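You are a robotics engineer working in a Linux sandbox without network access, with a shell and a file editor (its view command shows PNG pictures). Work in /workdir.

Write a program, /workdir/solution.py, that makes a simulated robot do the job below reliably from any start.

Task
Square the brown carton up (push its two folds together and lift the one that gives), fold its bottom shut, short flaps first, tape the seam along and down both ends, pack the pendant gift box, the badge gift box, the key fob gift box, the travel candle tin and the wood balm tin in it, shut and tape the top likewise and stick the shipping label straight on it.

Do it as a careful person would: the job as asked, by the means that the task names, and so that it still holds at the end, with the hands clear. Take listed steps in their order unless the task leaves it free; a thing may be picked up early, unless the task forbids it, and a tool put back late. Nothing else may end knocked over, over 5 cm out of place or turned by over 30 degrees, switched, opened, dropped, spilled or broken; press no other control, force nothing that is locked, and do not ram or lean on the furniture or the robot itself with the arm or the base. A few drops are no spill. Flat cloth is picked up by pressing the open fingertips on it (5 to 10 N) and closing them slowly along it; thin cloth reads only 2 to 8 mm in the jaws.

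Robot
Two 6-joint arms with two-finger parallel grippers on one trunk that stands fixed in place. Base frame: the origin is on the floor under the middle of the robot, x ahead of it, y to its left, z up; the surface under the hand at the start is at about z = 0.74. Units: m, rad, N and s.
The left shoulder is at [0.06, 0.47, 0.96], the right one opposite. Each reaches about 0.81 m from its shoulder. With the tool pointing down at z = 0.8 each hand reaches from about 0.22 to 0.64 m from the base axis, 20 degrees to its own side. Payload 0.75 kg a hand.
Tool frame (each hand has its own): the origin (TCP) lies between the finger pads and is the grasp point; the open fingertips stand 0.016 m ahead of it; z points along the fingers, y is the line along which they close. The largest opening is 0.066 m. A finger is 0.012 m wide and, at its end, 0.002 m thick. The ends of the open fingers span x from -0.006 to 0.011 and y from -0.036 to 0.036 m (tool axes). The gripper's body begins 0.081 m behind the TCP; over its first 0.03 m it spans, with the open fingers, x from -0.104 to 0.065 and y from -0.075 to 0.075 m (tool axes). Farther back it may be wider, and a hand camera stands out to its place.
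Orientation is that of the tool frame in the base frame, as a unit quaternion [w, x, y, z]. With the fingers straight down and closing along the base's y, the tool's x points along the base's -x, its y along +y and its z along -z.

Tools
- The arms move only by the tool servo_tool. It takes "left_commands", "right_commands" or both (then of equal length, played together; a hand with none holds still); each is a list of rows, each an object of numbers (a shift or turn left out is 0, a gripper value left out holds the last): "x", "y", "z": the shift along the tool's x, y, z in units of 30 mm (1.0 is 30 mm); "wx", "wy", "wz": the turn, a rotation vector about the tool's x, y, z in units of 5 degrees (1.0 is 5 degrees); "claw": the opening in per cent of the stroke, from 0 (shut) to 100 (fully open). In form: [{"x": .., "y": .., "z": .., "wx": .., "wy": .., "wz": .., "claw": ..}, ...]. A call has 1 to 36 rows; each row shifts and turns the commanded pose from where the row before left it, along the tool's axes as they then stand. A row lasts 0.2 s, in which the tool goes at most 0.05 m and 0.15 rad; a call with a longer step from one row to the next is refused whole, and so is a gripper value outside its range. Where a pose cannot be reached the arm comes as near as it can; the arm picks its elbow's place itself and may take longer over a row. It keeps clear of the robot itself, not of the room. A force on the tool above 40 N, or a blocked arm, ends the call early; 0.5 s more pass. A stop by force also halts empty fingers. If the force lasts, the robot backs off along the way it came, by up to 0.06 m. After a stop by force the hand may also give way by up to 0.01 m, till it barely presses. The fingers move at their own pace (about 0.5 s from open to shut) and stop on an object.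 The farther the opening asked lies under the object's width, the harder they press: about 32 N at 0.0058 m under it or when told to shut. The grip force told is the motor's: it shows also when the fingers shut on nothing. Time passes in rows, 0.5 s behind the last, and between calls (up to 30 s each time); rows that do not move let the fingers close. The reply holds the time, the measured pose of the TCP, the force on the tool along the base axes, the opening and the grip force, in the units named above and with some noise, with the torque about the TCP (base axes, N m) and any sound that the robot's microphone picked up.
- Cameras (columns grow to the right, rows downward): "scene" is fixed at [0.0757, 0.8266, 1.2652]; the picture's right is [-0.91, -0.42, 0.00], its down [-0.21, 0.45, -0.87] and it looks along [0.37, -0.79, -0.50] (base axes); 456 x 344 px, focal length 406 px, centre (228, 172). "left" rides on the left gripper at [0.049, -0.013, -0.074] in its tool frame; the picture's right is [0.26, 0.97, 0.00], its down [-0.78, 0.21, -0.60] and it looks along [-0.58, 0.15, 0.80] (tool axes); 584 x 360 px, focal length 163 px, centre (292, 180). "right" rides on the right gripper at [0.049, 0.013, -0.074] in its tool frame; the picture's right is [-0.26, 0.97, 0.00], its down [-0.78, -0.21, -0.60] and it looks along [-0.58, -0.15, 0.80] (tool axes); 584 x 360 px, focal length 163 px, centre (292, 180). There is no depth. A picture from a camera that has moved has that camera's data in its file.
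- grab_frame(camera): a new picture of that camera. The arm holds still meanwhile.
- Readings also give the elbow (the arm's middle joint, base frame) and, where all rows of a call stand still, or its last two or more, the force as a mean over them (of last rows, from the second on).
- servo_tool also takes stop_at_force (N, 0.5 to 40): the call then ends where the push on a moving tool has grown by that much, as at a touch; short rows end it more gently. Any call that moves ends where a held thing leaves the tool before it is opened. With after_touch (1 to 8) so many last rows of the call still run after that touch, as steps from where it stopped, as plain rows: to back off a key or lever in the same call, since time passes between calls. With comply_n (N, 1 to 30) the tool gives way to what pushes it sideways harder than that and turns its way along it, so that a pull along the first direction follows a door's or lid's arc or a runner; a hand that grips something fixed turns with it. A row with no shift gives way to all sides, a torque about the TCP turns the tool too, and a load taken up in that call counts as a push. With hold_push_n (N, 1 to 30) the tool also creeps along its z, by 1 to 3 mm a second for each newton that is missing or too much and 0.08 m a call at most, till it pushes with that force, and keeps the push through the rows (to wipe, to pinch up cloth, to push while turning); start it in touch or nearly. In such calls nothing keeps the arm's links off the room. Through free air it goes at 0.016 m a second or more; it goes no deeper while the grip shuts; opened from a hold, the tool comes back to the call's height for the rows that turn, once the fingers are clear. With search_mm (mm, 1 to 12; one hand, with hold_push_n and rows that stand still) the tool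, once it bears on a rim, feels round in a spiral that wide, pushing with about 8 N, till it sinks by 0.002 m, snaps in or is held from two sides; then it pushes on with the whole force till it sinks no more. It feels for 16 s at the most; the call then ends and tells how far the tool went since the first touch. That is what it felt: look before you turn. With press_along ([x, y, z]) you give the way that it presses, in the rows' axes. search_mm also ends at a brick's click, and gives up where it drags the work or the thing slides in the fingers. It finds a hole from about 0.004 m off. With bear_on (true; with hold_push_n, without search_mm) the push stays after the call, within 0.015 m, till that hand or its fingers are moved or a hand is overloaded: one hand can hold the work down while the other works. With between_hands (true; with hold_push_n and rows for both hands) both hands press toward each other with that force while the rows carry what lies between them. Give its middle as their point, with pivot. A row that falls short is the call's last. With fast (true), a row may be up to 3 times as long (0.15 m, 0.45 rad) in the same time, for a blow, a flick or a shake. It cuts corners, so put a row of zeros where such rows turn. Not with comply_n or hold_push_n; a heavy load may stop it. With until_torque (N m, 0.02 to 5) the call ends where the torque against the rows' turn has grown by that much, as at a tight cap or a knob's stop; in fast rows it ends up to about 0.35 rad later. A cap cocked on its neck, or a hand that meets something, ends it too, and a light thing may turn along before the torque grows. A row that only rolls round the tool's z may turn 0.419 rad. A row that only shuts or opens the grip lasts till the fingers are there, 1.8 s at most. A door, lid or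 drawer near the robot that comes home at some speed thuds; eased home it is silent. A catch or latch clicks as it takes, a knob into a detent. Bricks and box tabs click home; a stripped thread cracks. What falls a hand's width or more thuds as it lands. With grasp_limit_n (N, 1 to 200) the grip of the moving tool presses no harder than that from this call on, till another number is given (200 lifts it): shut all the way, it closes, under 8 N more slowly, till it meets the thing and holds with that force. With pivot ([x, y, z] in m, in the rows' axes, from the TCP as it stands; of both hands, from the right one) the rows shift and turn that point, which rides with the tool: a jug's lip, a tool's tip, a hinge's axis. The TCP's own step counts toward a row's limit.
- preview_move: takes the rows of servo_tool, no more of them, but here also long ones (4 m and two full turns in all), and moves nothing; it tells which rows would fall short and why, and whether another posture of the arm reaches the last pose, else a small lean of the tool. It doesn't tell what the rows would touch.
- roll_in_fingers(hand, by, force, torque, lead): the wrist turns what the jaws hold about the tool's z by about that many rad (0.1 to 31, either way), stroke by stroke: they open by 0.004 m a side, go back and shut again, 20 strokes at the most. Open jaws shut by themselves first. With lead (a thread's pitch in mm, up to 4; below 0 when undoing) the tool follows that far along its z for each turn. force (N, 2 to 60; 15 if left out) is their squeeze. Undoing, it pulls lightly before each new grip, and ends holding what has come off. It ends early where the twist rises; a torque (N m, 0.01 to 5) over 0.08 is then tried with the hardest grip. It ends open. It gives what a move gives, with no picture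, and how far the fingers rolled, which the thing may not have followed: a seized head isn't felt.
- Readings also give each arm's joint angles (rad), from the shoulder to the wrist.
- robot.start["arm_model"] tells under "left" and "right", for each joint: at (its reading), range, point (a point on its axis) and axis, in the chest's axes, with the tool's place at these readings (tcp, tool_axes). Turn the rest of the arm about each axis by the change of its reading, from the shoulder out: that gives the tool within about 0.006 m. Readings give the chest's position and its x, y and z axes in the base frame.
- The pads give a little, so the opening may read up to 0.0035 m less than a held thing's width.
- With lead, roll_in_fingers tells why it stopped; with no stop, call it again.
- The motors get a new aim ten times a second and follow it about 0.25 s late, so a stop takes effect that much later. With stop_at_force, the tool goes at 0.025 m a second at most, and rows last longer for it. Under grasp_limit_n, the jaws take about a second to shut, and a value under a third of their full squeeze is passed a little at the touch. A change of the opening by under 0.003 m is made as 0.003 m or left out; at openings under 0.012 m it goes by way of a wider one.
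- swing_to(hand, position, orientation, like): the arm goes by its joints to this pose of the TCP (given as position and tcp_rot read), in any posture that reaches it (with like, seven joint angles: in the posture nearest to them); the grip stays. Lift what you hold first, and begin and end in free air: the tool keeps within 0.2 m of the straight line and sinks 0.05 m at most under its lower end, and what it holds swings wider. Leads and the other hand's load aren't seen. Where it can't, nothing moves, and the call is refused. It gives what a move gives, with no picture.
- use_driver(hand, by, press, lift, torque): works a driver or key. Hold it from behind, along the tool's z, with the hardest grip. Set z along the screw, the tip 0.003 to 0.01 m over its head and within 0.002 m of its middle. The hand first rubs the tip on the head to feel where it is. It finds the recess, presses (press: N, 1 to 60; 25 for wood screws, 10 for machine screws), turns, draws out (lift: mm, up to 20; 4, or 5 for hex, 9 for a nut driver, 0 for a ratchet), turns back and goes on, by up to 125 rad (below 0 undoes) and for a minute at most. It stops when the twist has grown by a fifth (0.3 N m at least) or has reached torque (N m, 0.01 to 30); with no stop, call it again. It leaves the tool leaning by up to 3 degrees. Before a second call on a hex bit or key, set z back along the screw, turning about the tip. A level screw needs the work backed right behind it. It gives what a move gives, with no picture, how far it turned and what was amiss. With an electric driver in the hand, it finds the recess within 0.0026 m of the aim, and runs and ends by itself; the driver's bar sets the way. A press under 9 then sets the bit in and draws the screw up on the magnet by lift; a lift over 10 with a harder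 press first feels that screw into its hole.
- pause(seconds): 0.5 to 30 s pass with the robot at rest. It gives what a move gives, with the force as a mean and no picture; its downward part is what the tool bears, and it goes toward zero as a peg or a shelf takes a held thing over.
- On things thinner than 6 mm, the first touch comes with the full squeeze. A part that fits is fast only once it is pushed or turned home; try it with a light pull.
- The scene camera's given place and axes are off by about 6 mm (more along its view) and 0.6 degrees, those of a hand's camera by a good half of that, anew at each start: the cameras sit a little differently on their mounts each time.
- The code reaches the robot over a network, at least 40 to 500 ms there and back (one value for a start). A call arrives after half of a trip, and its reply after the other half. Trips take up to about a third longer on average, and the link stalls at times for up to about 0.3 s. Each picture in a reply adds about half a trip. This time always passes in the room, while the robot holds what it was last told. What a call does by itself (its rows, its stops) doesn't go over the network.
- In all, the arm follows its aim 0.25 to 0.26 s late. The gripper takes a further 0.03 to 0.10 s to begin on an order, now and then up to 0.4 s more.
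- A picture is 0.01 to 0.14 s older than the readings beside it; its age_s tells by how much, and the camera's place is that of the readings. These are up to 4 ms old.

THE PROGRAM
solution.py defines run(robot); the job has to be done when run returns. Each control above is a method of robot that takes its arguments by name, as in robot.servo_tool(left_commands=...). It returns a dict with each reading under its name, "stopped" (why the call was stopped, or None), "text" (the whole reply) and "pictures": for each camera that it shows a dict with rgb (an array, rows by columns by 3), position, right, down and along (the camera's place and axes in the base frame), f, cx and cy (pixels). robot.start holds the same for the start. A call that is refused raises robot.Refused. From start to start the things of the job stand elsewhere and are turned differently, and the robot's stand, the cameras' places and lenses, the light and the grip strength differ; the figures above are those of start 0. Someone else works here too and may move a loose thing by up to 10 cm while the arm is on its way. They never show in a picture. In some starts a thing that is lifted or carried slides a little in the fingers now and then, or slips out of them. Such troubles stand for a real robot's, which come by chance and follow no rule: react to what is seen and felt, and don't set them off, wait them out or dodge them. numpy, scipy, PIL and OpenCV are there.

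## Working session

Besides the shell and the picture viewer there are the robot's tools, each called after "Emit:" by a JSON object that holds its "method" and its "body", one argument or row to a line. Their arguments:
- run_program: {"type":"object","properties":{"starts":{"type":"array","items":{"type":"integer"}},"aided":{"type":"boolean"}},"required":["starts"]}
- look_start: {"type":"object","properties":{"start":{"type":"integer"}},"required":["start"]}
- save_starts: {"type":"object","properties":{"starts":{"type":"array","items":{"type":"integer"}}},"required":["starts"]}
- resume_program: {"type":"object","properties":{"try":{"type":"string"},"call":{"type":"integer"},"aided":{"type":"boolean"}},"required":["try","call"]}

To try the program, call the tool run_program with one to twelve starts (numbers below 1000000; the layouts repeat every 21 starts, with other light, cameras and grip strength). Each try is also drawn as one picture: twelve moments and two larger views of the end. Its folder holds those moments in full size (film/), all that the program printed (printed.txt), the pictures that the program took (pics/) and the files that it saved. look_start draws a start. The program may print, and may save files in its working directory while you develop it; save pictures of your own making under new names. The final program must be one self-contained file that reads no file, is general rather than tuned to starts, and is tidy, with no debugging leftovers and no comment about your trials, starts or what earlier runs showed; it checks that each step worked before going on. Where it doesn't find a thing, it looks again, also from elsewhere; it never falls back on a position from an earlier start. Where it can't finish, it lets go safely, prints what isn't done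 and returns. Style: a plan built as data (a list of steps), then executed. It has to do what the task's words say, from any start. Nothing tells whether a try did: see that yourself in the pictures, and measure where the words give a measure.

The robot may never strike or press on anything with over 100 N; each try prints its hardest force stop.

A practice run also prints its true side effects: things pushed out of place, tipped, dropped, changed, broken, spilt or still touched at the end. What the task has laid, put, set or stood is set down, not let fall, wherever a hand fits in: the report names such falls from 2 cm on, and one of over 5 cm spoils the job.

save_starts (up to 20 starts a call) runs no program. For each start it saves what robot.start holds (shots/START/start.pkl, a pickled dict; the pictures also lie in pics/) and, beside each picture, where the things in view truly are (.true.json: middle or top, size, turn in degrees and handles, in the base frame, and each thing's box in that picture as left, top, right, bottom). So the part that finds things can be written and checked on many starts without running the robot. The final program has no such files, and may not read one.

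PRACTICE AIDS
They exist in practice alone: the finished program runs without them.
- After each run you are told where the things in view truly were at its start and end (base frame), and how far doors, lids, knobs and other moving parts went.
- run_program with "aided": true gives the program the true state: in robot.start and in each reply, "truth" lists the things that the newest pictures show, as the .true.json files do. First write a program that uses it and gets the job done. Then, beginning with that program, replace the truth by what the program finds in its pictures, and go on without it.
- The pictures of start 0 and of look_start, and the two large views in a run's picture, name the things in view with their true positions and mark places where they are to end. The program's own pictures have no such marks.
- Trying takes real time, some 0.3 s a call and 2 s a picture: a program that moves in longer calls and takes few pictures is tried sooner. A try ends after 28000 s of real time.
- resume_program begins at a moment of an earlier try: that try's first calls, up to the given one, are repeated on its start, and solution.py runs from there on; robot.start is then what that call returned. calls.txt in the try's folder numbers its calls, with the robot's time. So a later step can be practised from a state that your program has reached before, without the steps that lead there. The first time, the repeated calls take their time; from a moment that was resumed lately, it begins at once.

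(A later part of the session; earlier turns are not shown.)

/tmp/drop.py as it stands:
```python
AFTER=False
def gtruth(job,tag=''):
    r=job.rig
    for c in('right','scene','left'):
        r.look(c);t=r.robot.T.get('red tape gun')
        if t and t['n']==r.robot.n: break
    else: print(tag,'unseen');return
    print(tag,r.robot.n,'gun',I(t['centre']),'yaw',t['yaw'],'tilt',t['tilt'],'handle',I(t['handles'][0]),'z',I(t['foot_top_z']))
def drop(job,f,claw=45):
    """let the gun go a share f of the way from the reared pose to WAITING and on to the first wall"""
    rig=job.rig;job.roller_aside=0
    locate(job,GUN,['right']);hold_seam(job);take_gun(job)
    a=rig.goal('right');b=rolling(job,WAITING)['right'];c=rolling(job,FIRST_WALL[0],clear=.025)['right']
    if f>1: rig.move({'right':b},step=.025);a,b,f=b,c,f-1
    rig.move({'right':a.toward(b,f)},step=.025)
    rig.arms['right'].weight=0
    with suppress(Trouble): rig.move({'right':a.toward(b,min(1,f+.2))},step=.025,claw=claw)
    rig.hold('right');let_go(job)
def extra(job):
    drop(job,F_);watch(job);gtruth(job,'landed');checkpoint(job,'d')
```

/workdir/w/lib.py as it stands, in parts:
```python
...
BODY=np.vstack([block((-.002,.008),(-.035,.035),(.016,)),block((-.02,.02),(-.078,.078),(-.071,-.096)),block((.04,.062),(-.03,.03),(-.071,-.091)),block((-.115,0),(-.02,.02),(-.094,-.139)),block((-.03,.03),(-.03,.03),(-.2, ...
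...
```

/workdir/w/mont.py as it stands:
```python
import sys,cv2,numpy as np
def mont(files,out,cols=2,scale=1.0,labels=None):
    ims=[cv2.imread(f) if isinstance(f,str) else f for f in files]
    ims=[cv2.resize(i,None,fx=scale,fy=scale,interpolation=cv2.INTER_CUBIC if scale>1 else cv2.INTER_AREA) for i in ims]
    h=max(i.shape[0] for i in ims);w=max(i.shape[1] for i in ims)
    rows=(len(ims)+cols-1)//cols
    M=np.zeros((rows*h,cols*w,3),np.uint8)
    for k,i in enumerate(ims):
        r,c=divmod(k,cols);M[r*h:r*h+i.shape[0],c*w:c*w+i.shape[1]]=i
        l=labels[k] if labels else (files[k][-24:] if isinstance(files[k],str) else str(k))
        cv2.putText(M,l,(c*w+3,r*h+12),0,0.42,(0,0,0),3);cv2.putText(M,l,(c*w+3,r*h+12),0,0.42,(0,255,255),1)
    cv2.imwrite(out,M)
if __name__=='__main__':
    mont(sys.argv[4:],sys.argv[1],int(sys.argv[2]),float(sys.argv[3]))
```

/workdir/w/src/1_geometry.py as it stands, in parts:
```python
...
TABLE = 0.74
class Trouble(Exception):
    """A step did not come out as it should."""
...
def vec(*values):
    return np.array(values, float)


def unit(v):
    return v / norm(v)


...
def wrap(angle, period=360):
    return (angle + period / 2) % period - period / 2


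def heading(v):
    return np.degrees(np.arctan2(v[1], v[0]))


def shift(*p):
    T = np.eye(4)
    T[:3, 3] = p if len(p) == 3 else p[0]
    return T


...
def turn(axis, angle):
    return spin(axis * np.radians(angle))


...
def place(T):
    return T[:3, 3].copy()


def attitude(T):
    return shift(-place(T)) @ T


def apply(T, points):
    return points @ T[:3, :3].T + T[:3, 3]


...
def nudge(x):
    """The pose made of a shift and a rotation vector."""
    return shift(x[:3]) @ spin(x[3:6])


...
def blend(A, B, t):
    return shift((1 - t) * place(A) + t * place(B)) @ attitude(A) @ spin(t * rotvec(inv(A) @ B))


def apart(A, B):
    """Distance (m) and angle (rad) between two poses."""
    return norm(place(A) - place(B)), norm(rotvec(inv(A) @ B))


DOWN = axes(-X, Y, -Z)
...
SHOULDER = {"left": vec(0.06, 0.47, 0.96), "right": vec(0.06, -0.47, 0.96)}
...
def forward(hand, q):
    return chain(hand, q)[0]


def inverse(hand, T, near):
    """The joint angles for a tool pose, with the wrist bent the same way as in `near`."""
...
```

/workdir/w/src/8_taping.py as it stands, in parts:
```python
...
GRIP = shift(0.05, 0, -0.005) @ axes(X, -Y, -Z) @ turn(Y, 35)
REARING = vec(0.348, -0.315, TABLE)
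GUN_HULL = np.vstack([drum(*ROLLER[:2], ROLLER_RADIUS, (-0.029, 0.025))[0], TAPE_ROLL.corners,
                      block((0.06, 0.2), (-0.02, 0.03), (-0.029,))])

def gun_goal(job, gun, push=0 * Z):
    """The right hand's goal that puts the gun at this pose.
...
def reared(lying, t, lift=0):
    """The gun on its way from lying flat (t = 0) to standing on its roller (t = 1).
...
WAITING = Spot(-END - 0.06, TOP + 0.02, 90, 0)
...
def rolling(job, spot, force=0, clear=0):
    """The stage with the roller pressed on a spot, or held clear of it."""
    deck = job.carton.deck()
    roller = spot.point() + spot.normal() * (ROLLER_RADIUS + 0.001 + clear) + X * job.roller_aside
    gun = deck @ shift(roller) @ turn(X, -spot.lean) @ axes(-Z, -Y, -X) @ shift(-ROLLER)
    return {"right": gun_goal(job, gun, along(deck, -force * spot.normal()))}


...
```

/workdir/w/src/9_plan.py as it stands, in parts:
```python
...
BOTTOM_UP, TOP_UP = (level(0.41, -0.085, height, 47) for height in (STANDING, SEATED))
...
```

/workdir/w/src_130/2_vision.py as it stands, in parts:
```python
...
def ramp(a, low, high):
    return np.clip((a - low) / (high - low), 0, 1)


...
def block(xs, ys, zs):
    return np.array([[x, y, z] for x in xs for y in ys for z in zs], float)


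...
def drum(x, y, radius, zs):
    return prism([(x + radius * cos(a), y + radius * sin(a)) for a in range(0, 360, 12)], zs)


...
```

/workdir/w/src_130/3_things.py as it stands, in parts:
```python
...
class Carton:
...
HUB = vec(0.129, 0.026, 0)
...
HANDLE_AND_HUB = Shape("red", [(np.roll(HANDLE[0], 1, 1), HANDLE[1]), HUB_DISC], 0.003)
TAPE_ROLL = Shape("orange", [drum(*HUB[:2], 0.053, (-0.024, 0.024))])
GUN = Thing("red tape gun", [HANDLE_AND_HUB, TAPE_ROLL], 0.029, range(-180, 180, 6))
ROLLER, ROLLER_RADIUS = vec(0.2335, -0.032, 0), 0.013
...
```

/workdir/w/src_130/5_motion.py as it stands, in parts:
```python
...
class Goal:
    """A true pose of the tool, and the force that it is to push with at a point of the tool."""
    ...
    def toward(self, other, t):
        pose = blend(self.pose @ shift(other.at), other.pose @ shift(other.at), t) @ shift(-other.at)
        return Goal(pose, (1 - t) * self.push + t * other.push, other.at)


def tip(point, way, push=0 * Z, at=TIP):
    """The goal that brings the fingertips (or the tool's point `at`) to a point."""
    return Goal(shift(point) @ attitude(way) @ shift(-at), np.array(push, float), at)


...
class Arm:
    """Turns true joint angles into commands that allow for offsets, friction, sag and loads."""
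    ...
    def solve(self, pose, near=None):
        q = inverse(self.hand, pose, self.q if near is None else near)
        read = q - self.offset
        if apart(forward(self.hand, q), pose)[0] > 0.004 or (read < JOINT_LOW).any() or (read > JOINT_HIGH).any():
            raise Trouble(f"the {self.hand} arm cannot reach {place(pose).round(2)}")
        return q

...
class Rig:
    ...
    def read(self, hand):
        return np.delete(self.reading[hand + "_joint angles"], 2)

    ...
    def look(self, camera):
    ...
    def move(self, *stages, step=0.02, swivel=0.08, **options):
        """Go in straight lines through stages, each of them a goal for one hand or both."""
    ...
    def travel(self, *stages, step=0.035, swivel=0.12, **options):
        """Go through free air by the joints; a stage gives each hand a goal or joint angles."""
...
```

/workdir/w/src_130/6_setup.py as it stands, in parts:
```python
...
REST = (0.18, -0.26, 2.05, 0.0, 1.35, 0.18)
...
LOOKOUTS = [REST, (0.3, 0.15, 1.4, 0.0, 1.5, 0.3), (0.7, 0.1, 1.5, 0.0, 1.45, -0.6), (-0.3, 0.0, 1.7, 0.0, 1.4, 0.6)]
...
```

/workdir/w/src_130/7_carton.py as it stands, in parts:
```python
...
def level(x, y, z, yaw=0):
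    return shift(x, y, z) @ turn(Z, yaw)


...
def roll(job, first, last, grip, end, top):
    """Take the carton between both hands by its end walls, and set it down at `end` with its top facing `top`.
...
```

Emit:
{"method": "resume_program", "body": {
  "try": "119_start65",
  "call": 546,
  "aided": true
}}

```text
start 65: the program ran to its end; ended at 892 s after 44 calls; force stops 0; side effects: none; picture: runs/132_start65/film.png
truly, at the start (base frame, m): brown carton middle [0.48, 0.103, 0.742], turned -115.0 degrees; pendant gift box middle [0.355, 0.309, 0.753], turned -100.0 degrees; brown carton inside top [0.44, 0.122, 0.818], turned -115.0 degrees; badge gift box middle [0.441, 0.414, 0.756], turned -115.0 degrees; key fob gift box middle [0.484, 0.3, 0.751], turned -106.0 degrees; travel candle tin middle [0.577, 0.385, 0.759], turned -77.0 degrees; shipping label middle [0.675, 0.254, 0.815], turned -87.0 degrees; brown carton back bottom flap middle [0.336, 0.005, 0.751], turned to 0.0 degrees (shut 90.0, open 0.0); brown carton right bottom flap middle [0.324, -0.028, 0.744], turned to -0.0 degrees (shut 90.0, open 0.0); brown carton back wall middle [0.416, -0.033, 0.751], turned to 178.0 degrees (shut 90.0, open 0.0); brown carton left bottom flap middle [0.419, 0.171, 0.748], turned to 0.0 degrees (shut 90.0, open 0.0); brown carton back top flap middle [0.496, -0.071, 0.751], turned to 0.0 degrees (shut 90.0, open 0.0); brown carton front bottom flap middle [0.4, 0.141, 0.742], turned to 0.0 degrees (shut 90.0, open 0.0); brown carton left wall middle [0.496, 0.135, 0.748], turned to 2.0 degrees (shut 90.0, open 0.0); brown carton front top flap middle [0.561, 0.065, 0.742], turned to 0.0 degrees (shut 90.0, open 0.0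); brown carton left top flap middle [0.572, 0.098, 0.748], turned to 0.0 degrees (shut 90.0, open 0.0)
truly, at the end (base frame, m): brown carton middle [0.453, -0.028, 0.792], turned -42.0 degrees; pendant gift box middle [0.429, -0.061, 0.757], turned 48.0 degrees; brown carton inside top [0.402, -0.085, 0.748], turned -42.0 degrees; badge gift box middle [0.383, -0.113, 0.76], turned 47.0 degrees; key fob gift box middle [0.384, -0.109, 0.787], turned -133.0 degrees; travel candle tin middle [0.435, -0.054, 0.789], turned -29.0 degrees; shipping label middle [0.675, 0.254, 0.815], turned -87.0 degrees; brown carton back top flap middle [0.375, -0.123, 0.866], turned to 53.3 degrees (shut 90.0, open 0.0); brown carton right top flap middle [0.458, -0.138, 0.835], turned to 95.5 degrees (shut 90.0, open 0.0); brown carton back wall middle [0.355, -0.146, 0.792], turned to 92.5 degrees (shut 90.0, open 0.0); brown carton front top flap middle [0.432, -0.051, 0.866], turned to 53.4 degrees (shut 90.0, open 0.0); brown carton left top flap middle [0.35, -0.036, 0.835], turned to 95.7 degrees (shut 90.0, open 0.0); brown carton left wall middle [0.321, -0.012, 0.792], turned to 87.5 degrees (shut 90.0, open 0.0); red tape gun middle [0.504, -0.274, 0.769], turned -8.0 degrees; brown carton back bottom flap middle [0.38, -0.118, 0.742], turned to 90.2 degrees (shut 90.0, open 0.0); brown carton left bottom flap middle [0.35, -0.037, 0.747], turned to 92.1 degrees (shut 90.0, open 0.0)
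truly, parts that move: brown carton back bottom flap turns from 90 (shut) to 0 (open) degrees: 0 at the start, 0 to 90.5 on the way, 90.2 at the end; brown carton right bottom flap turns from 90 (shut) to 0 (open) degrees: -0 at the start, -0 to 172 on the way, 94 at the end; brown carton back wall turns from 90 (shut) to 0 (open) degrees: 178 at the start, 45 to 178 on the way, 92.5 at the end; brown carton left bottom flap turns from 90 (shut) to 0 (open) degrees: 0 at the start, 0 to 172 on the way, 92.1 at the end; brown carton back top flap turns from 90 (shut) to 0 (open) degrees: 0 at the start, -79.2 to 90.5 on the way, 53.3 at the end; brown carton front bottom flap turns from 90 (shut) to 0 (open) degrees: 0 at the start, 0 to 90.5 on the way, 90.1 at the end; brown carton left wall turns from 90 (shut) to 0 (open) degrees: 2 at the start, 2 to 135 on the way, 87.5 at the end; brown carton front top flap turns from 90 (shut) to 0 (open) degrees: 0 at the start, -76.8 to 90.5 on the way, 53.4 at the end
landed 590 gun 504,-274,769 yaw -8.0 tilt 0 handle 409,-278,769 z 740,798
```

```bash
cd /workdir; grep -a -B3 -A3 "tape gun has slipped" runs/109_start37/printed.txt | cut -c1-420 | tail -8; (cat /tmp/drop.py; echo "F_=0.45") | python3 w/mk.py 16 119_start65 17
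```

```text
 m0.82 [9]   low 1.00 0 m0.73   shows 0.83 I penda t 0 36,-1,-35 [10]   low 1.00 0 m0.76   shows 0.80 I badge t 0 -37,4,-32 [11]   low 1.00 0 m0.71   shows 0.81 I key f t 0 -26,3,-5 [12]   low 1.07 0 m0.73   shows 0.96 I trave t 0 39,1,-3 [13]   low 0.83 1 m0.77   shows 0.79 I wood  t 0 -21,9,18 [14] >> 481  c 357,50,792 y-2 e 1,0,1 -0.6 w 87.5 lb 94 ft -37 bt -39
 m0.81 [15] >> 500  c 411,-82,792 y46 e 0,-2,0 -0.4 w 87.5 lb 94 ft -37 bt -39 rb 95
 | / / m0.87 [16]R44/f3/g21.8 R26/f4/g21.8 R9/f3/g21.8 R6/f4/g21.8 R25/f4/g21.8 R44/f4/g22.1     # 656 STOP row 1 (right hand): the held thing left the tool; the commanded pose is no
Could not tape the top: the tape gun has slipped from the hand.
   FAILED at call 659 ['tape:1513', 'lay_strip:1482', 'put_gun_back:1340', 'see_gun:1302']
 >> 660  c 407,-82,792 y49 e -2,-3,1 -1.7 w 87.5 rb 95
 m0.87 m0.93 [17]   feeder 0.96 m0.89   hanging [-2.8  5.4 -0.5 -2.3] 1.00
resume 119_start65 call 546
```

Emit:
{"method": "resume_program", "body": {
  "try": "119_start65",
  "call": 546,
  "aided": true
}}

```text
start 65: the program ran to its end; ended at 896 s after 46 calls; force stops 0; side effects: none; picture: runs/133_start65/film.png
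truly, at the start (base frame, m): brown carton middle [0.48, 0.103, 0.742], turned -115.0 degrees; pendant gift box middle [0.355, 0.309, 0.753], turned -100.0 degrees; brown carton inside top [0.44, 0.122, 0.818], turned -115.0 degrees; badge gift box middle [0.441, 0.414, 0.756], turned -115.0 degrees; key fob gift box middle [0.484, 0.3, 0.751], turned -106.0 degrees; travel candle tin middle [0.577, 0.385, 0.759], turned -77.0 degrees; shipping label middle [0.675, 0.254, 0.815], turned -87.0 degrees; brown carton back bottom flap middle [0.336, 0.005, 0.751], turned to 0.0 degrees (shut 90.0, open 0.0); brown carton right bottom flap middle [0.324, -0.028, 0.744], turned to -0.0 degrees (shut 90.0, open 0.0); brown carton back wall middle [0.416, -0.033, 0.751], turned to 178.0 degrees (shut 90.0, open 0.0); brown carton left bottom flap middle [0.419, 0.171, 0.748], turned to 0.0 degrees (shut 90.0, open 0.0); brown carton back top flap middle [0.496, -0.071, 0.751], turned to 0.0 degrees (shut 90.0, open 0.0); brown carton front bottom flap middle [0.4, 0.141, 0.742], turned to 0.0 degrees (shut 90.0, open 0.0); brown carton left wall middle [0.496, 0.135, 0.748], turned to 2.0 degrees (shut 90.0, open 0.0); brown carton front top flap middle [0.561, 0.065, 0.742], turned to 0.0 degrees (shut 90.0, open 0.0); brown carton left top flap middle [0.572, 0.098, 0.748], turned to 0.0 degrees (shut 90.0, open 0.0)
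truly, at the end (base frame, m): brown carton middle [0.452, -0.027, 0.792], turned -43.0 degrees; pendant gift box middle [0.428, -0.06, 0.757], turned 47.0 degrees; brown carton inside top [0.4, -0.084, 0.748], turned -43.0 degrees; badge gift box middle [0.381, -0.111, 0.76], turned 47.0 degrees; key fob gift box middle [0.382, -0.107, 0.787], turned -133.0 degrees; travel candle tin middle [0.433, -0.053, 0.789], turned -29.0 degrees; shipping label middle [0.675, 0.254, 0.815], turned -87.0 degrees; brown carton back top flap middle [0.373, -0.122, 0.866], turned to 53.3 degrees (shut 90.0, open 0.0); brown carton right top flap middle [0.456, -0.137, 0.835], turned to 95.5 degrees (shut 90.0, open 0.0); brown carton back wall middle [0.352, -0.145, 0.792], turned to 92.4 degrees (shut 90.0, open 0.0); brown carton left top flap middle [0.349, -0.035, 0.835], turned to 95.7 degrees (shut 90.0, open 0.0); brown carton front top flap middle [0.431, -0.05, 0.866], turned to 53.4 degrees (shut 90.0, open 0.0); red tape gun middle [0.479, -0.251, 0.786], turned -1.0 degrees; brown carton left wall middle [0.32, -0.01, 0.792], turned to 87.6 degrees (shut 90.0, open 0.0); brown carton back bottom flap middle [0.378, -0.116, 0.742], turned to 90.2 degrees (shut 90.0, open 0.0); brown carton left bottom flap middle [0.349, -0.035, 0.747], turned to 92.1 degrees (shut 90.0, open 0.0)
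truly, parts that move: brown carton back bottom flap turns from 90 (shut) to 0 (open) degrees: 0 at the start, 0 to 90.5 on the way, 90.2 at the end; brown carton right bottom flap turns from 90 (shut) to 0 (open) degrees: -0 at the start, -0 to 172 on the way, 94 at the end; brown carton back wall turns from 90 (shut) to 0 (open) degrees: 178 at the start, 45 to 178 on the way, 92.4 at the end; brown carton left bottom flap turns from 90 (shut) to 0 (open) degrees: 0 at the start, 0 to 172 on the way, 92.1 at the end; brown carton back top flap turns from 90 (shut) to 0 (open) degrees: 0 at the start, -79.2 to 90.5 on the way, 53.3 at the end; brown carton front bottom flap turns from 90 (shut) to 0 (open) degrees: 0 at the start, 0 to 90.5 on the way, 90.1 at the end; brown carton left wall turns from 90 (shut) to 0 (open) degrees: 2 at the start, 2 to 135 on the way, 87.6 at the end; brown carton front top flap turns from 90 (shut) to 0 (open) degrees: 0 at the start, -76.8 to 90.5 on the way, 53.4 at the end
landed 592 gun 479,-251,786 yaw -1.0 tilt 90 handle 388,-249,758 z 706,865
```

```bash
cd /workdir; (cat /tmp/drop.py; echo "F_=0.75") | python3 w/mk.py 16 119_start65 17
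```

```text
resume 119_start65 call 546
```

Emit:
{"method": "resume_program", "body": {
  "try": "119_start65",
  "call": 546,
  "aided": true
}}

```text
start 65: the program ran to its end; ended at 904 s after 54 calls; force stops 1, the hardest at 40 N; side effects: none; picture: runs/134_start65/film.png
truly, at the start (base frame, m): brown carton middle [0.48, 0.103, 0.742], turned -115.0 degrees; pendant gift box middle [0.355, 0.309, 0.753], turned -100.0 degrees; brown carton inside top [0.44, 0.122, 0.818], turned -115.0 degrees; badge gift box middle [0.441, 0.414, 0.756], turned -115.0 degrees; key fob gift box middle [0.484, 0.3, 0.751], turned -106.0 degrees; travel candle tin middle [0.577, 0.385, 0.759], turned -77.0 degrees; shipping label middle [0.675, 0.254, 0.815], turned -87.0 degrees; brown carton back bottom flap middle [0.336, 0.005, 0.751], turned to 0.0 degrees (shut 90.0, open 0.0); brown carton right bottom flap middle [0.324, -0.028, 0.744], turned to -0.0 degrees (shut 90.0, open 0.0); brown carton back wall middle [0.416, -0.033, 0.751], turned to 178.0 degrees (shut 90.0, open 0.0); brown carton left bottom flap middle [0.419, 0.171, 0.748], turned to 0.0 degrees (shut 90.0, open 0.0); brown carton back top flap middle [0.496, -0.071, 0.751], turned to 0.0 degrees (shut 90.0, open 0.0); brown carton front bottom flap middle [0.4, 0.141, 0.742], turned to 0.0 degrees (shut 90.0, open 0.0); brown carton left wall middle [0.496, 0.135, 0.748], turned to 2.0 degrees (shut 90.0, open 0.0); brown carton front top flap middle [0.561, 0.065, 0.742], turned to 0.0 degrees (shut 90.0, open 0.0); brown carton left top flap middle [0.572, 0.098, 0.748], turned to 0.0 degrees (shut 90.0, open 0.0)
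truly, at the end (base frame, m): brown carton middle [0.454, -0.03, 0.792], turned -43.0 degrees; key fob gift box middle [0.384, -0.109, 0.787], turned -133.0 degrees; travel candle tin middle [0.435, -0.055, 0.789], turned -29.0 degrees; wood balm tin middle [0.39, -0.102, 0.81], turned 19.0 degrees; shipping label middle [0.675, 0.254, 0.815], turned -87.0 degrees; brown carton back top flap middle [0.375, -0.124, 0.866], turned to 53.4 degrees (shut 90.0, open 0.0); brown carton right top flap middle [0.458, -0.139, 0.835], turned to 95.5 degrees (shut 90.0, open 0.0); brown carton back wall middle [0.355, -0.147, 0.792], turned to 92.4 degrees (shut 90.0, open 0.0); brown carton left top flap middle [0.351, -0.037, 0.835], turned to 95.7 degrees (shut 90.0, open 0.0); brown carton front top flap middle [0.433, -0.052, 0.866], turned to 53.4 degrees (shut 90.0, open 0.0); brown carton left wall middle [0.322, -0.013, 0.792], turned to 87.6 degrees (shut 90.0, open 0.0); brown carton right bottom flap middle [0.458, -0.139, 0.748], turned to 94.0 degrees (shut 90.0, open 0.0)
truly, parts that move: brown carton back bottom flap turns from 90 (shut) to 0 (open) degrees: 0 at the start, 0 to 0 on the way, 0 at the end; brown carton right bottom flap turns from 90 (shut) to 0 (open) degrees: -0 at the start, -0 to 94 on the way, 94 at the end; brown carton back wall turns from 90 (shut) to 0 (open) degrees: 178 at the start, 92.4 to 178 on the way, 92.4 at the end; brown carton left bottom flap turns from 90 (shut) to 0 (open) degrees: 0 at the start, 0 to 0 on the way, 0 at the end; brown carton back top flap turns from 90 (shut) to 0 (open) degrees: 0 at the start, 0 to 90.5 on the way, 53.4 at the end; brown carton front bottom flap turns from 90 (shut) to 0 (open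) degrees: 0 at the start, 0 to 0 on the way, 0 at the end; brown carton left wall turns from 90 (shut) to 0 (open) degrees: 2 at the start, 2 to 87.6 on the way, 87.6 at the end; brown carton front top flap turns from 90 (shut) to 0 (open) degrees: 0 at the start, 0 to 90.5 on the way, 53.4 at the end
    # 567 STOP row 2 (left hand): the force on the tool passed its limit at 40 N (the rea
landed unseen
```

```bash
cd /workdir; (cat /tmp/drop.py; echo "F_=1.0") | python3 w/mk.py 16 119_start65 17
```

```text
resume 119_start65 call 546
```

Emit:
{"method": "resume_program", "body": {
  "try": "119_start65",
  "call": 546,
  "aided": true
}}

```text
start 65: the program ran to its end; ended at 903 s after 52 calls; force stops 0; side effects: none; picture: runs/135_start65/film.png
truly, at the start (base frame, m): brown carton middle [0.48, 0.103, 0.742], turned -115.0 degrees; pendant gift box middle [0.355, 0.309, 0.753], turned -100.0 degrees; brown carton inside top [0.44, 0.122, 0.818], turned -115.0 degrees; badge gift box middle [0.441, 0.414, 0.756], turned -115.0 degrees; key fob gift box middle [0.484, 0.3, 0.751], turned -106.0 degrees; travel candle tin middle [0.577, 0.385, 0.759], turned -77.0 degrees; shipping label middle [0.675, 0.254, 0.815], turned -87.0 degrees; brown carton back bottom flap middle [0.336, 0.005, 0.751], turned to 0.0 degrees (shut 90.0, open 0.0); brown carton right bottom flap middle [0.324, -0.028, 0.744], turned to -0.0 degrees (shut 90.0, open 0.0); brown carton back wall middle [0.416, -0.033, 0.751], turned to 178.0 degrees (shut 90.0, open 0.0); brown carton left bottom flap middle [0.419, 0.171, 0.748], turned to 0.0 degrees (shut 90.0, open 0.0); brown carton back top flap middle [0.496, -0.071, 0.751], turned to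 0.0 degrees (shut 90.0, open 0.0); brown carton front bottom flap middle [0.4, 0.141, 0.742], turned to 0.0 degrees (shut 90.0, open 0.0); brown carton left wall middle [0.496, 0.135, 0.748], turned to 2.0 degrees (shut 90.0, open 0.0); brown carton front top flap middle [0.561, 0.065, 0.742], turned to 0.0 degrees (shut 90.0, open 0.0); brown carton left top flap middle [0.572, 0.098, 0.748], turned to 0.0 degrees (shut 90.0, open 0.0)
truly, at the end (base frame, m): brown carton middle [0.452, -0.028, 0.792], turned -43.0 degrees; key fob gift box middle [0.383, -0.108, 0.787], turned -133.0 degrees; travel candle tin middle [0.434, -0.054, 0.789], turned -29.0 degrees; wood balm tin middle [0.388, -0.1, 0.81], turned 19.0 degrees; shipping label middle [0.675, 0.254, 0.815], turned -87.0 degrees; brown carton back top flap middle [0.373, -0.122, 0.866], turned to 53.4 degrees (shut 90.0, open 0.0); brown carton right top flap middle [0.456, -0.137, 0.835], turned to 95.5 degrees (shut 90.0, open 0.0); brown carton back wall middle [0.353, -0.145, 0.792], turned to 92.5 degrees (shut 90.0, open 0.0); brown carton left top flap middle [0.349, -0.035, 0.835], turned to 95.7 degrees (shut 90.0, open 0.0); brown carton front top flap middle [0.431, -0.05, 0.866], turned to 53.4 degrees (shut 90.0, open 0.0); brown carton left wall middle [0.32, -0.011, 0.792], turned to 87.5 degrees (shut 90.0, open 0.0); brown carton right bottom flap middle [0.456, -0.137, 0.748], turned to 94.0 degrees (shut 90.0, open 0.0)
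truly, parts that move: brown carton back bottom flap turns from 90 (shut) to 0 (open) degrees: 0 at the start, 0 to 0 on the way, 0 at the end; brown carton right bottom flap turns from 90 (shut) to 0 (open) degrees: -0 at the start, -0 to 94 on the way, 94 at the end; brown carton back wall turns from 90 (shut) to 0 (open) degrees: 178 at the start, 92.4 to 178 on the way, 92.5 at the end; brown carton left bottom flap turns from 90 (shut) to 0 (open) degrees: 0 at the start, 0 to 0 on the way, 0 at the end; brown carton back top flap turns from 90 (shut) to 0 (open) degrees: 0 at the start, 0 to 90.5 on the way, 53.4 at the end; brown carton front bottom flap turns from 90 (shut) to 0 (open) degrees: 0 at the start, 0 to 0 on the way, 0 at the end; brown carton left wall turns from 90 (shut) to 0 (open) degrees: 2 at the start, 2 to 87.6 on the way, 87.5 at the end; brown carton front top flap turns from 90 (shut) to 0 (open) degrees: 0 at the start, 0 to 90.5 on the way, 53.4 at the end
landed unseen
```

```bash
cd /workdir; (cat /tmp/drop.py; echo "F_=1.5") | python3 w/mk.py 16 119_start65 17
```

```text
resume 119_start65 call 546
```

Emit:
{"method": "resume_program", "body": {
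  "try": "119_start65",
  "call": 546,
  "aided": true
}}

```text
start 65: the program ran to its end; ended at 907 s after 51 calls; force stops 1, the hardest at 40 N; side effects: none; picture: runs/136_start65/film.png
truly, at the start (base frame, m): brown carton middle [0.48, 0.103, 0.742], turned -115.0 degrees; pendant gift box middle [0.355, 0.309, 0.753], turned -100.0 degrees; brown carton inside top [0.44, 0.122, 0.818], turned -115.0 degrees; badge gift box middle [0.441, 0.414, 0.756], turned -115.0 degrees; key fob gift box middle [0.484, 0.3, 0.751], turned -106.0 degrees; travel candle tin middle [0.577, 0.385, 0.759], turned -77.0 degrees; shipping label middle [0.675, 0.254, 0.815], turned -87.0 degrees; brown carton back bottom flap middle [0.336, 0.005, 0.751], turned to 0.0 degrees (shut 90.0, open 0.0); brown carton right bottom flap middle [0.324, -0.028, 0.744], turned to -0.0 degrees (shut 90.0, open 0.0); brown carton back wall middle [0.416, -0.033, 0.751], turned to 178.0 degrees (shut 90.0, open 0.0); brown carton left bottom flap middle [0.419, 0.171, 0.748], turned to 0.0 degrees (shut 90.0, open 0.0); brown carton back top flap middle [0.496, -0.071, 0.751], turned to 0.0 degrees (shut 90.0, open 0.0); brown carton front bottom flap middle [0.4, 0.141, 0.742], turned to 0.0 degrees (shut 90.0, open 0.0); brown carton left wall middle [0.496, 0.135, 0.748], turned to 2.0 degrees (shut 90.0, open 0.0); brown carton front top flap middle [0.561, 0.065, 0.742], turned to 0.0 degrees (shut 90.0, open 0.0); brown carton left top flap middle [0.572, 0.098, 0.748], turned to 0.0 degrees (shut 90.0, open 0.0)
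truly, at the end (base frame, m): brown carton middle [0.403, 0.014, 0.792], turned -43.0 degrees; key fob gift box middle [0.333, -0.066, 0.787], turned -133.0 degrees; travel candle tin middle [0.385, -0.013, 0.788], turned -30.0 degrees; wood balm tin middle [0.339, -0.059, 0.81], turned 19.0 degrees; shipping label middle [0.675, 0.254, 0.815], turned -87.0 degrees; brown carton front top flap middle [0.382, -0.009, 0.866], turned to 53.3 degrees (shut 90.0, open 0.0); brown carton back top flap middle [0.324, -0.081, 0.866], turned to 53.3 degrees (shut 90.0, open 0.0); brown carton left top flap middle [0.3, 0.006, 0.835], turned to 95.7 degrees (shut 90.0, open 0.0); brown carton right top flap middle [0.406, -0.096, 0.836], turned to 95.4 degrees (shut 90.0, open 0.0); brown carton left wall middle [0.271, 0.031, 0.792], turned to 87.6 degrees (shut 90.0, open 0.0); brown carton right wall middle [0.435, -0.121, 0.792], turned to 87.6 degrees (shut 90.0, open 0.0); brown carton back wall middle [0.303, -0.103, 0.792], turned to 92.4 degrees (shut 90.0, open 0.0); brown carton right bottom flap middle [0.406, -0.096, 0.748], turned to 93.9 degrees (shut 90.0, open 0.0); red tape gun middle [0.612, -0.396, 0.769], turned 49.0 degrees
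truly, parts that move: brown carton back bottom flap turns from 90 (shut) to 0 (open) degrees: 0 at the start, 0 to 0 on the way, 0 at the end; brown carton right bottom flap turns from 90 (shut) to 0 (open) degrees: -0 at the start, -0 to 94 on the way, 93.9 at the end; brown carton back wall turns from 90 (shut) to 0 (open) degrees: 178 at the start, 92.4 to 178 on the way, 92.4 at the end; brown carton left bottom flap turns from 90 (shut) to 0 (open) degrees: 0 at the start, 0 to 0 on the way, 0 at the end; brown carton back top flap turns from 90 (shut) to 0 (open) degrees: 0 at the start, 0 to 90.5 on the way, 53.3 at the end; brown carton front bottom flap turns from 90 (shut) to 0 (open) degrees: 0 at the start, 0 to 0 on the way, 0 at the end; brown carton left wall turns from 90 (shut) to 0 (open) degrees: 2 at the start, 2 to 87.6 on the way, 87.6 at the end; brown carton front top flap turns from 90 (shut) to 0 (open) degrees: 0 at the start, 0 to 90.5 on the way, 53.3 at the end
    # 566 STOP row 3 (left hand): the force on the tool passed its limit at 40 N (the rea
landed 597 gun 612,-396,769 yaw 49.0 tilt 0 handle 564,-477,769 z 740,798
```

```bash
cd /workdir; cp w/final_130.py solution.py; f=""; for r in 133 134 135 136; do d=runs/${r}_start65; f="$f $(ls $d/film/* | tail -4 | head -1) $(ls $d/pics/*right.png | tail -1) $(ls $d/pics/*scene.png | tail -1)"; done; ls runs/134_start65/film | tr '\n' ' '; python3 w/mont.py w/a.png 3 0.8 $f
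```

```text
00_822s.png 01_822s.png 02_822s.png 03_822s.png 04_822s.png 05_867s.png 06_867s.png 07_903s.png 08_903s.png 09_903s.png 10_904s.png 11_904s.png 
```

View /workdir/w/a.png

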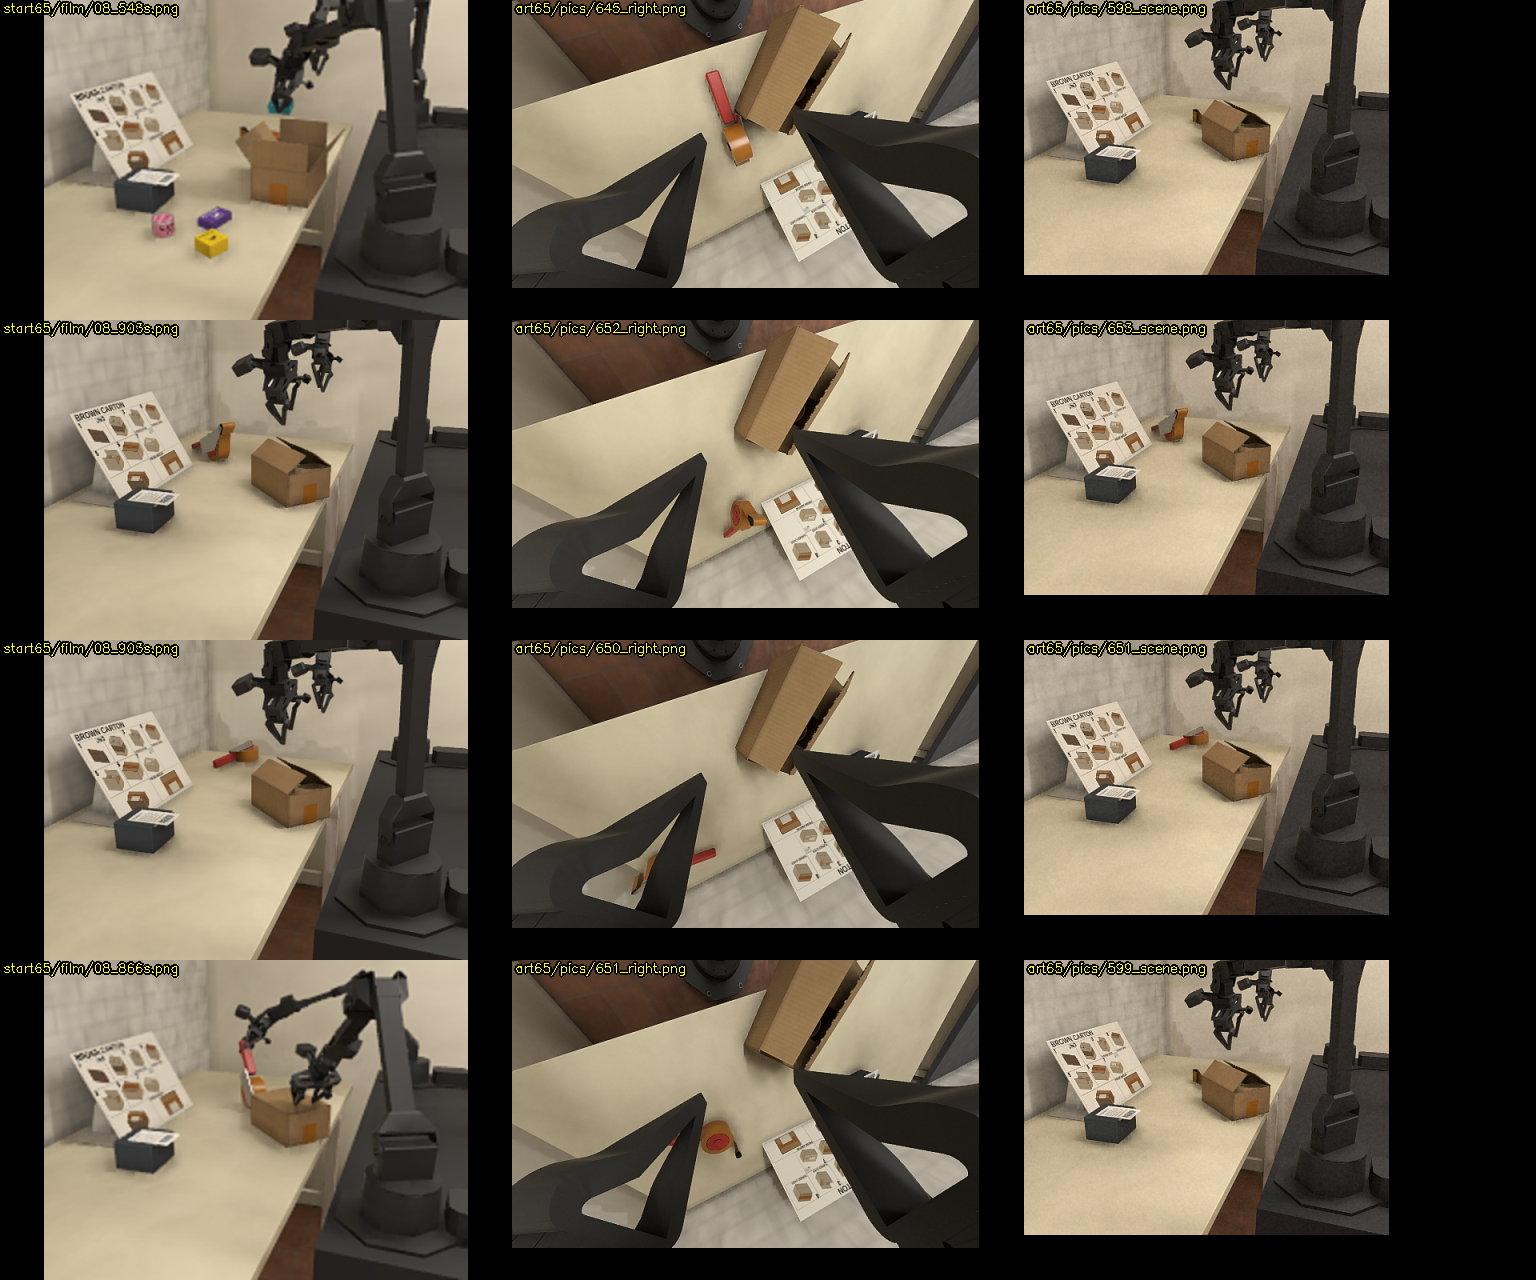

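```bash
cd /workdir; cat > w/src/8_0_fallen.py <<'EOF'
EOF
rm w/src/8_0_fallen.py; cat > w/src/8_tumbled.py <<'EOF'


# ---------------------------------------------------------------- a gun that has slipped from the hand

CLEARING = level(0.5, -0.43, TABLE, -25)


def rested(frame, roll, rise):
    """The gun on the table with its roll over a level frame, rolled about its handle and with its head raised."""
    gun = frame @ turn(Y, -rise) @ turn(X, roll) @ shift(-HUB)
    return shift(0, 0, TABLE - apply(gun, GUN_HULL)[:, 2].min()) @ gun


FACE_UP, FACE_DOWN, ON_ITS_ROLLER, ON_ITS_ROLL = POSTURES = [(0, 0), (180, 0), (90, 7), (-90, 21)]


def see_fallen_gun(job):
    """The gun's posture, and the level frame under its roll."""
    views = []
    for lookout in LOOKOUTS:
        job.rig.travel({"right": lookout}, claw=100)
        views.append(job.rig.look("right"))
    job.rig.travel({"right": REST})
    return judge(views)


def lean_for(job, point):
    """The right tool's attitude at a point: leant toward the shoulder if that is far, and away from the carton."""
    homeward, away = (SHOULDER["right"] - point)[:2], (point - place(job.carton.pose))[:2]
    lean = 52 * ramp(norm(homeward), 0.4, 0.72) * unit(homeward) + 25 * ramp(-norm(away), -0.3, -0.2) * unit(away)
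    return turn(Z, heading(-lean)) @ DOWN @ turn(Y, -min(norm(lean), 52))


def tip_gun_over(job, frame):
    """Push a gun that stands on edge over, toward the clearing."""
    rig, top = job.rig, place(frame) + 0.085 * Z
    across = frame[:3, 1] * np.sign(frame[:3, 1] @ (place(CLEARING) - top))
    stages = [{"right": tip(top + across * aside + Z * above, lean_for(job, top))}
              for aside, above in ((-0.05, 0.11), (-0.05, 0), (0.04, 0), (0.04, 0.11))]
    rig.travel(stages[0], claw=0)
    rig.move(*stages[1:], step=0.01)


def drag_gun(job, frame, end, way):
    """Press the open fingertips on the roll, and drag the gun from one level frame to another."""
    rig, hold = job.rig, tip(place(frame) + 0.054 * Z, way).pose

    def fingers(t, lift, force=0):
        return {"right": Goal(shift(lift * Z) @ blend(frame, end, t) @ inv(frame) @ hold, -Z * force)}

    rig.travel(fingers(0, 0.13), claw=100)
    rig.move(fingers(0, 0.015))
    rig.move(fingers(0, 0), fingers(0, 0, 15), step=0.008)
    rig.move(*[fingers(t, 0, 15) for t in np.linspace(0.1, 1, 10)], step=0.01)
    rig.move(fingers(1, 0), fingers(1, 0.13))


def raise_gun(job, frame):
    """Take a gun that lies face down by its handle, and roll it onto its edge beside the clearing."""
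    rig, grip = job.rig, turn(X, 180) @ GRIP
    path = [rested(frame @ shift(0, 0.05 * t, 0), 180 + 82 * t, -10 * t) @ grip for t in np.linspace(0, 1, 11)]
    rig.travel({"right": Goal(shift(0.09 * Z) @ path[0])}, claw=80)
    rig.move({"right": Goal(path[0])}, step=0.01)
    rig.grip("right", 0)
    rig.move(*[{"right": Goal(pose)} for pose in path[1:]], swivel=0.05)
    rig.grip("right", 70)
    rig.move({"right": Goal(path[-1] @ shift(-0.05 * Z))}, step=0.004)
    rig.nudge(right=0.15 * Z)


def fetch_gun(job):
    """Bring the gun to lie face up where the hand can take it."""
    for _ in range(10):
        posture, frame = see_fallen_gun(job)
        twist = wrap(heading(CLEARING[:3, 0]) - heading(frame[:3, 0]))
        if posture in (ON_ITS_ROLLER, ON_ITS_ROLL):
            tip_gun_over(job, frame)
        elif apart(frame, CLEARING)[0] > 0.05:
            drag_gun(job, frame, shift(place(CLEARING)) @ attitude(frame), lean_for(job, place(frame)))
        elif abs(twist) > 10:
            drag_gun(job, frame, CLEARING, turn(Z, -twist / 2) @ DOWN)
        elif posture == FACE_DOWN:
            raise_gun(job, frame)
        else:
            job.places[GUN.name] = rested(frame, *posture)
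            return
    raise Trouble("the fallen tape gun cannot be fetched")
EOF
python3 - <<'EOF'
p='/workdir/w/src/8_taping.py';s=open(p).read()
a='''GUN_HULL = np.vstack([drum(*ROLLER[:2], ROLLER_RADIUS, (-0.029, 0.025))[0], TAPE_ROLL.corners,
                      block((0.06, 0.2), (-0.02, 0.03), (-0.029,))])'''
b='''GUN_HULL = np.vstack([drum(*ROLLER[:2], ROLLER_RADIUS, (-0.029, 0.025))[0], TAPE_ROLL.corners, HANDLE_AND_HUB.corners,
                      block((0.06, 0.2), (-0.02, 0.03), (-0.029,))])'''
assert a in s;open(p,'w').write(s.replace(a,b))
EOF
ls w/src; cat > /tmp/ik.py <<'EOF'
exec(open('/workdir/w/lib.py').read())
arm=Arm('right',vec(*REST))
def show(poses,tag):
    q=vec(*REST);o=[]
    for P in poses:
        try: q=arm.solve(P,q);o.append(q)
        except Trouble as e: print(tag,'FAIL',len(o),e,inverse('right',P,q));return
    o=np.array(o);print(tag,o[0],o[-1],'minq4 %.2f'%o[:,4].min(),'maxstep %.2f'%abs(np.diff(o,axis=0)).max(),'low %.3f'%min(apply(P,BODY[4:])[:,2].min()-TABLE for P in poses))
for dy in(-10,0,10):
    frame=CLEARING@turn(Z,dy);grip=turn(X,180)@GRIP
    path=[rested(frame@shift(0,.05*t,0),180+82*t,-10*t)@grip for t in np.linspace(0,1,11)]
    show([shift(.09*Z)@path[0]]+path+[path[-1]@shift(-.05*Z),shift(.15*Z)@path[-1]@shift(-.05*Z)],'flip')
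    lying=rested(frame,0,0)
    class J: pass
    job=J();job.gun_in_tool=inv(GRIP);job.roller_aside=0
    for site in(TOP_UP,BOTTOM_UP):
        job.carton=Carton(site@turn(Z,90),90)
        gs=[gun_goal(job,reared(lying,t,.002*t)) for t in np.linspace(0,1,11)]+[gun_goal(job,reared(lying,1,.05))]
        w=rolling(job,WAITING)['right']
        show([shift(.09*Z)@lying@GRIP]+[g.pose for g in gs]+[gs[-1].toward(w,t).pose for t in np.linspace(.1,1,10)],'rear')
for p in((.567,-.18),(.5,-.27),(.63,-.35),(.72,-.4),(.75,-.55),(.78,-.3),(.35,-.3),(.33,-.55),(.62,-.05)):
    P=vec(*p,TABLE+.054);way=lean_for(job,P)
    show([tip(P+.13*Z,way).pose]+[tip(P+t*(place(CLEARING)+.054*Z-P),way).pose for t in np.linspace(0,1,11)]+[tip(place(CLEARING)+.184*Z,way).pose],str(p))
for q in LOOKOUTS: print(place(forward('right',vec(*q))@shift(.049,.013,-.074)))
for p in POSTURES: print(p,place(rested(shift(0,0,TABLE),*p)))
EOF
python3 /tmp/ik.py
```

```text
1_geometry.py
2_vision.py
3_things.py
4_calibration.py
5_motion.py
6_setup.py
7_carton.py
8_taping.py
8_tumbled.py
8a_packing.py
8b_label.py
9_plan.py
flip FAIL 7 the right arm cannot reach [ 0.47 -0.34  0.82] [ 0.32  0.36  2.43 -3.06  0.58  1.17]
rear [ 0.45  0.15  2.3  -1.01  0.63 -1.25] [ 0.32  0.2   1.59  0.77  0.6  -0.98] minq4 0.48 maxstep 0.54 low 0.035
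rear [ 0.45  0.15  2.3  -1.01  0.63 -1.25] [ 0.32  0.18  1.37  0.59  0.79 -0.74] minq4 0.48 maxstep 0.54 low 0.035
flip FAIL 5 the right arm cannot reach [ 0.45 -0.36  0.8 ] [ 0.29  0.32  2.43 -3.09  0.36  0.88]
rear [ 0.37  0.09  2.39 -1.13  0.48 -1.35] [ 0.32  0.2   1.59  0.77  0.6  -0.98] minq4 0.36 maxstep 0.77 low 0.035
rear [ 0.37  0.09  2.39 -1.13  0.48 -1.35] [ 0.32  0.18  1.37  0.59  0.79 -0.74] minq4 0.36 maxstep 0.77 low 0.035
flip [ 0.42  0.13  2.34 -1.16  0.4  -1.43] [-0.22 -0.16  2.6   1.94  1.01  2.3 ] minq4 0.27 maxstep 5.77 low 0.031
rear [ 0.26  0.05  2.45 -1.24  0.31 -1.48] [ 0.32  0.2   1.59  0.77  0.6  -0.98] minq4 0.24 maxstep 1.09 low 0.035
rear [ 0.26  0.05  2.45 -1.24  0.31 -1.48] [ 0.32  0.18  1.37  0.59  0.79 -0.74] minq4 0.24 maxstep 1.09 low 0.035
(0.567, -0.18) [ 0.37  0.66  1.07  0.45  1.19 -1.16] [-0.14  0.31  1.64  0.53  1.23 -1.73] minq4 0.86 maxstep 0.30 low 0.103
(0.5, -0.27) [ 0.24  0.36  1.55  0.5   1.12 -1.45] [-0.13  0.34  1.59  0.49  1.27 -1.78] minq4 0.83 maxstep 0.30 low 0.105
(0.63, -0.35) [ 0.21  0.48  1.39 -0.    0.76  0.  ] [ 0.05  0.05  2.02  0.14  0.56 -0.25] minq4 0.15 maxstep 0.41 low 0.100
(0.72, -0.4) FAIL 7 the right arm cannot reach [ 0.58 -0.42  0.81] [ 0.1   0.52  1.96  3.06  0.08 -3.07]
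(0.75, -0.55) [-0.12  0.73  1.08 -0.    0.49  0.  ] [ 0.2  -0.01  2.27 -1.26  0.25  1.47] minq4 0.05 maxstep 1.56 low 0.069
(0.78, -0.3) [ 0.23  0.91  0.78 -0.    0.54  0.  ] [ 0.   -0.02  2.33  1.9   0.19 -2.05] minq4 0.04 maxstep 2.14 low 0.061
(0.35, -0.3) [ 0.37 -0.12  2.16  0.34  0.92 -1.11] [-0.06  0.28  1.64  0.36  1.17 -1.49] minq4 0.49 maxstep 0.43 low 0.117
(0.33, -0.55) [-0.29 -0.16  2.16  0.    1.14 -0.29] [0.09 0.34 1.51 0.   1.29 0.09] minq4 0.65 maxstep 0.49 low 0.141
(0.62, -0.05) FAIL 0 the right arm cannot reach [ 0.62 -0.05  0.94] [ 0.58  1.01  0.44  0.21  1.19 -0.42]
[ 0.28 -0.41  1.07]
[ 0.41 -0.33  1.12]
[ 0.34 -0.26  1.11]
[ 0.39 -0.53  1.09]
(0, 0) [-0.13 -0.03  0.77]
(180, 0) [-0.13  0.03  0.77]
(90, 7) [-0.12 -0.    0.76]
(-90, 21) [-0.13 -0.    0.77]
```

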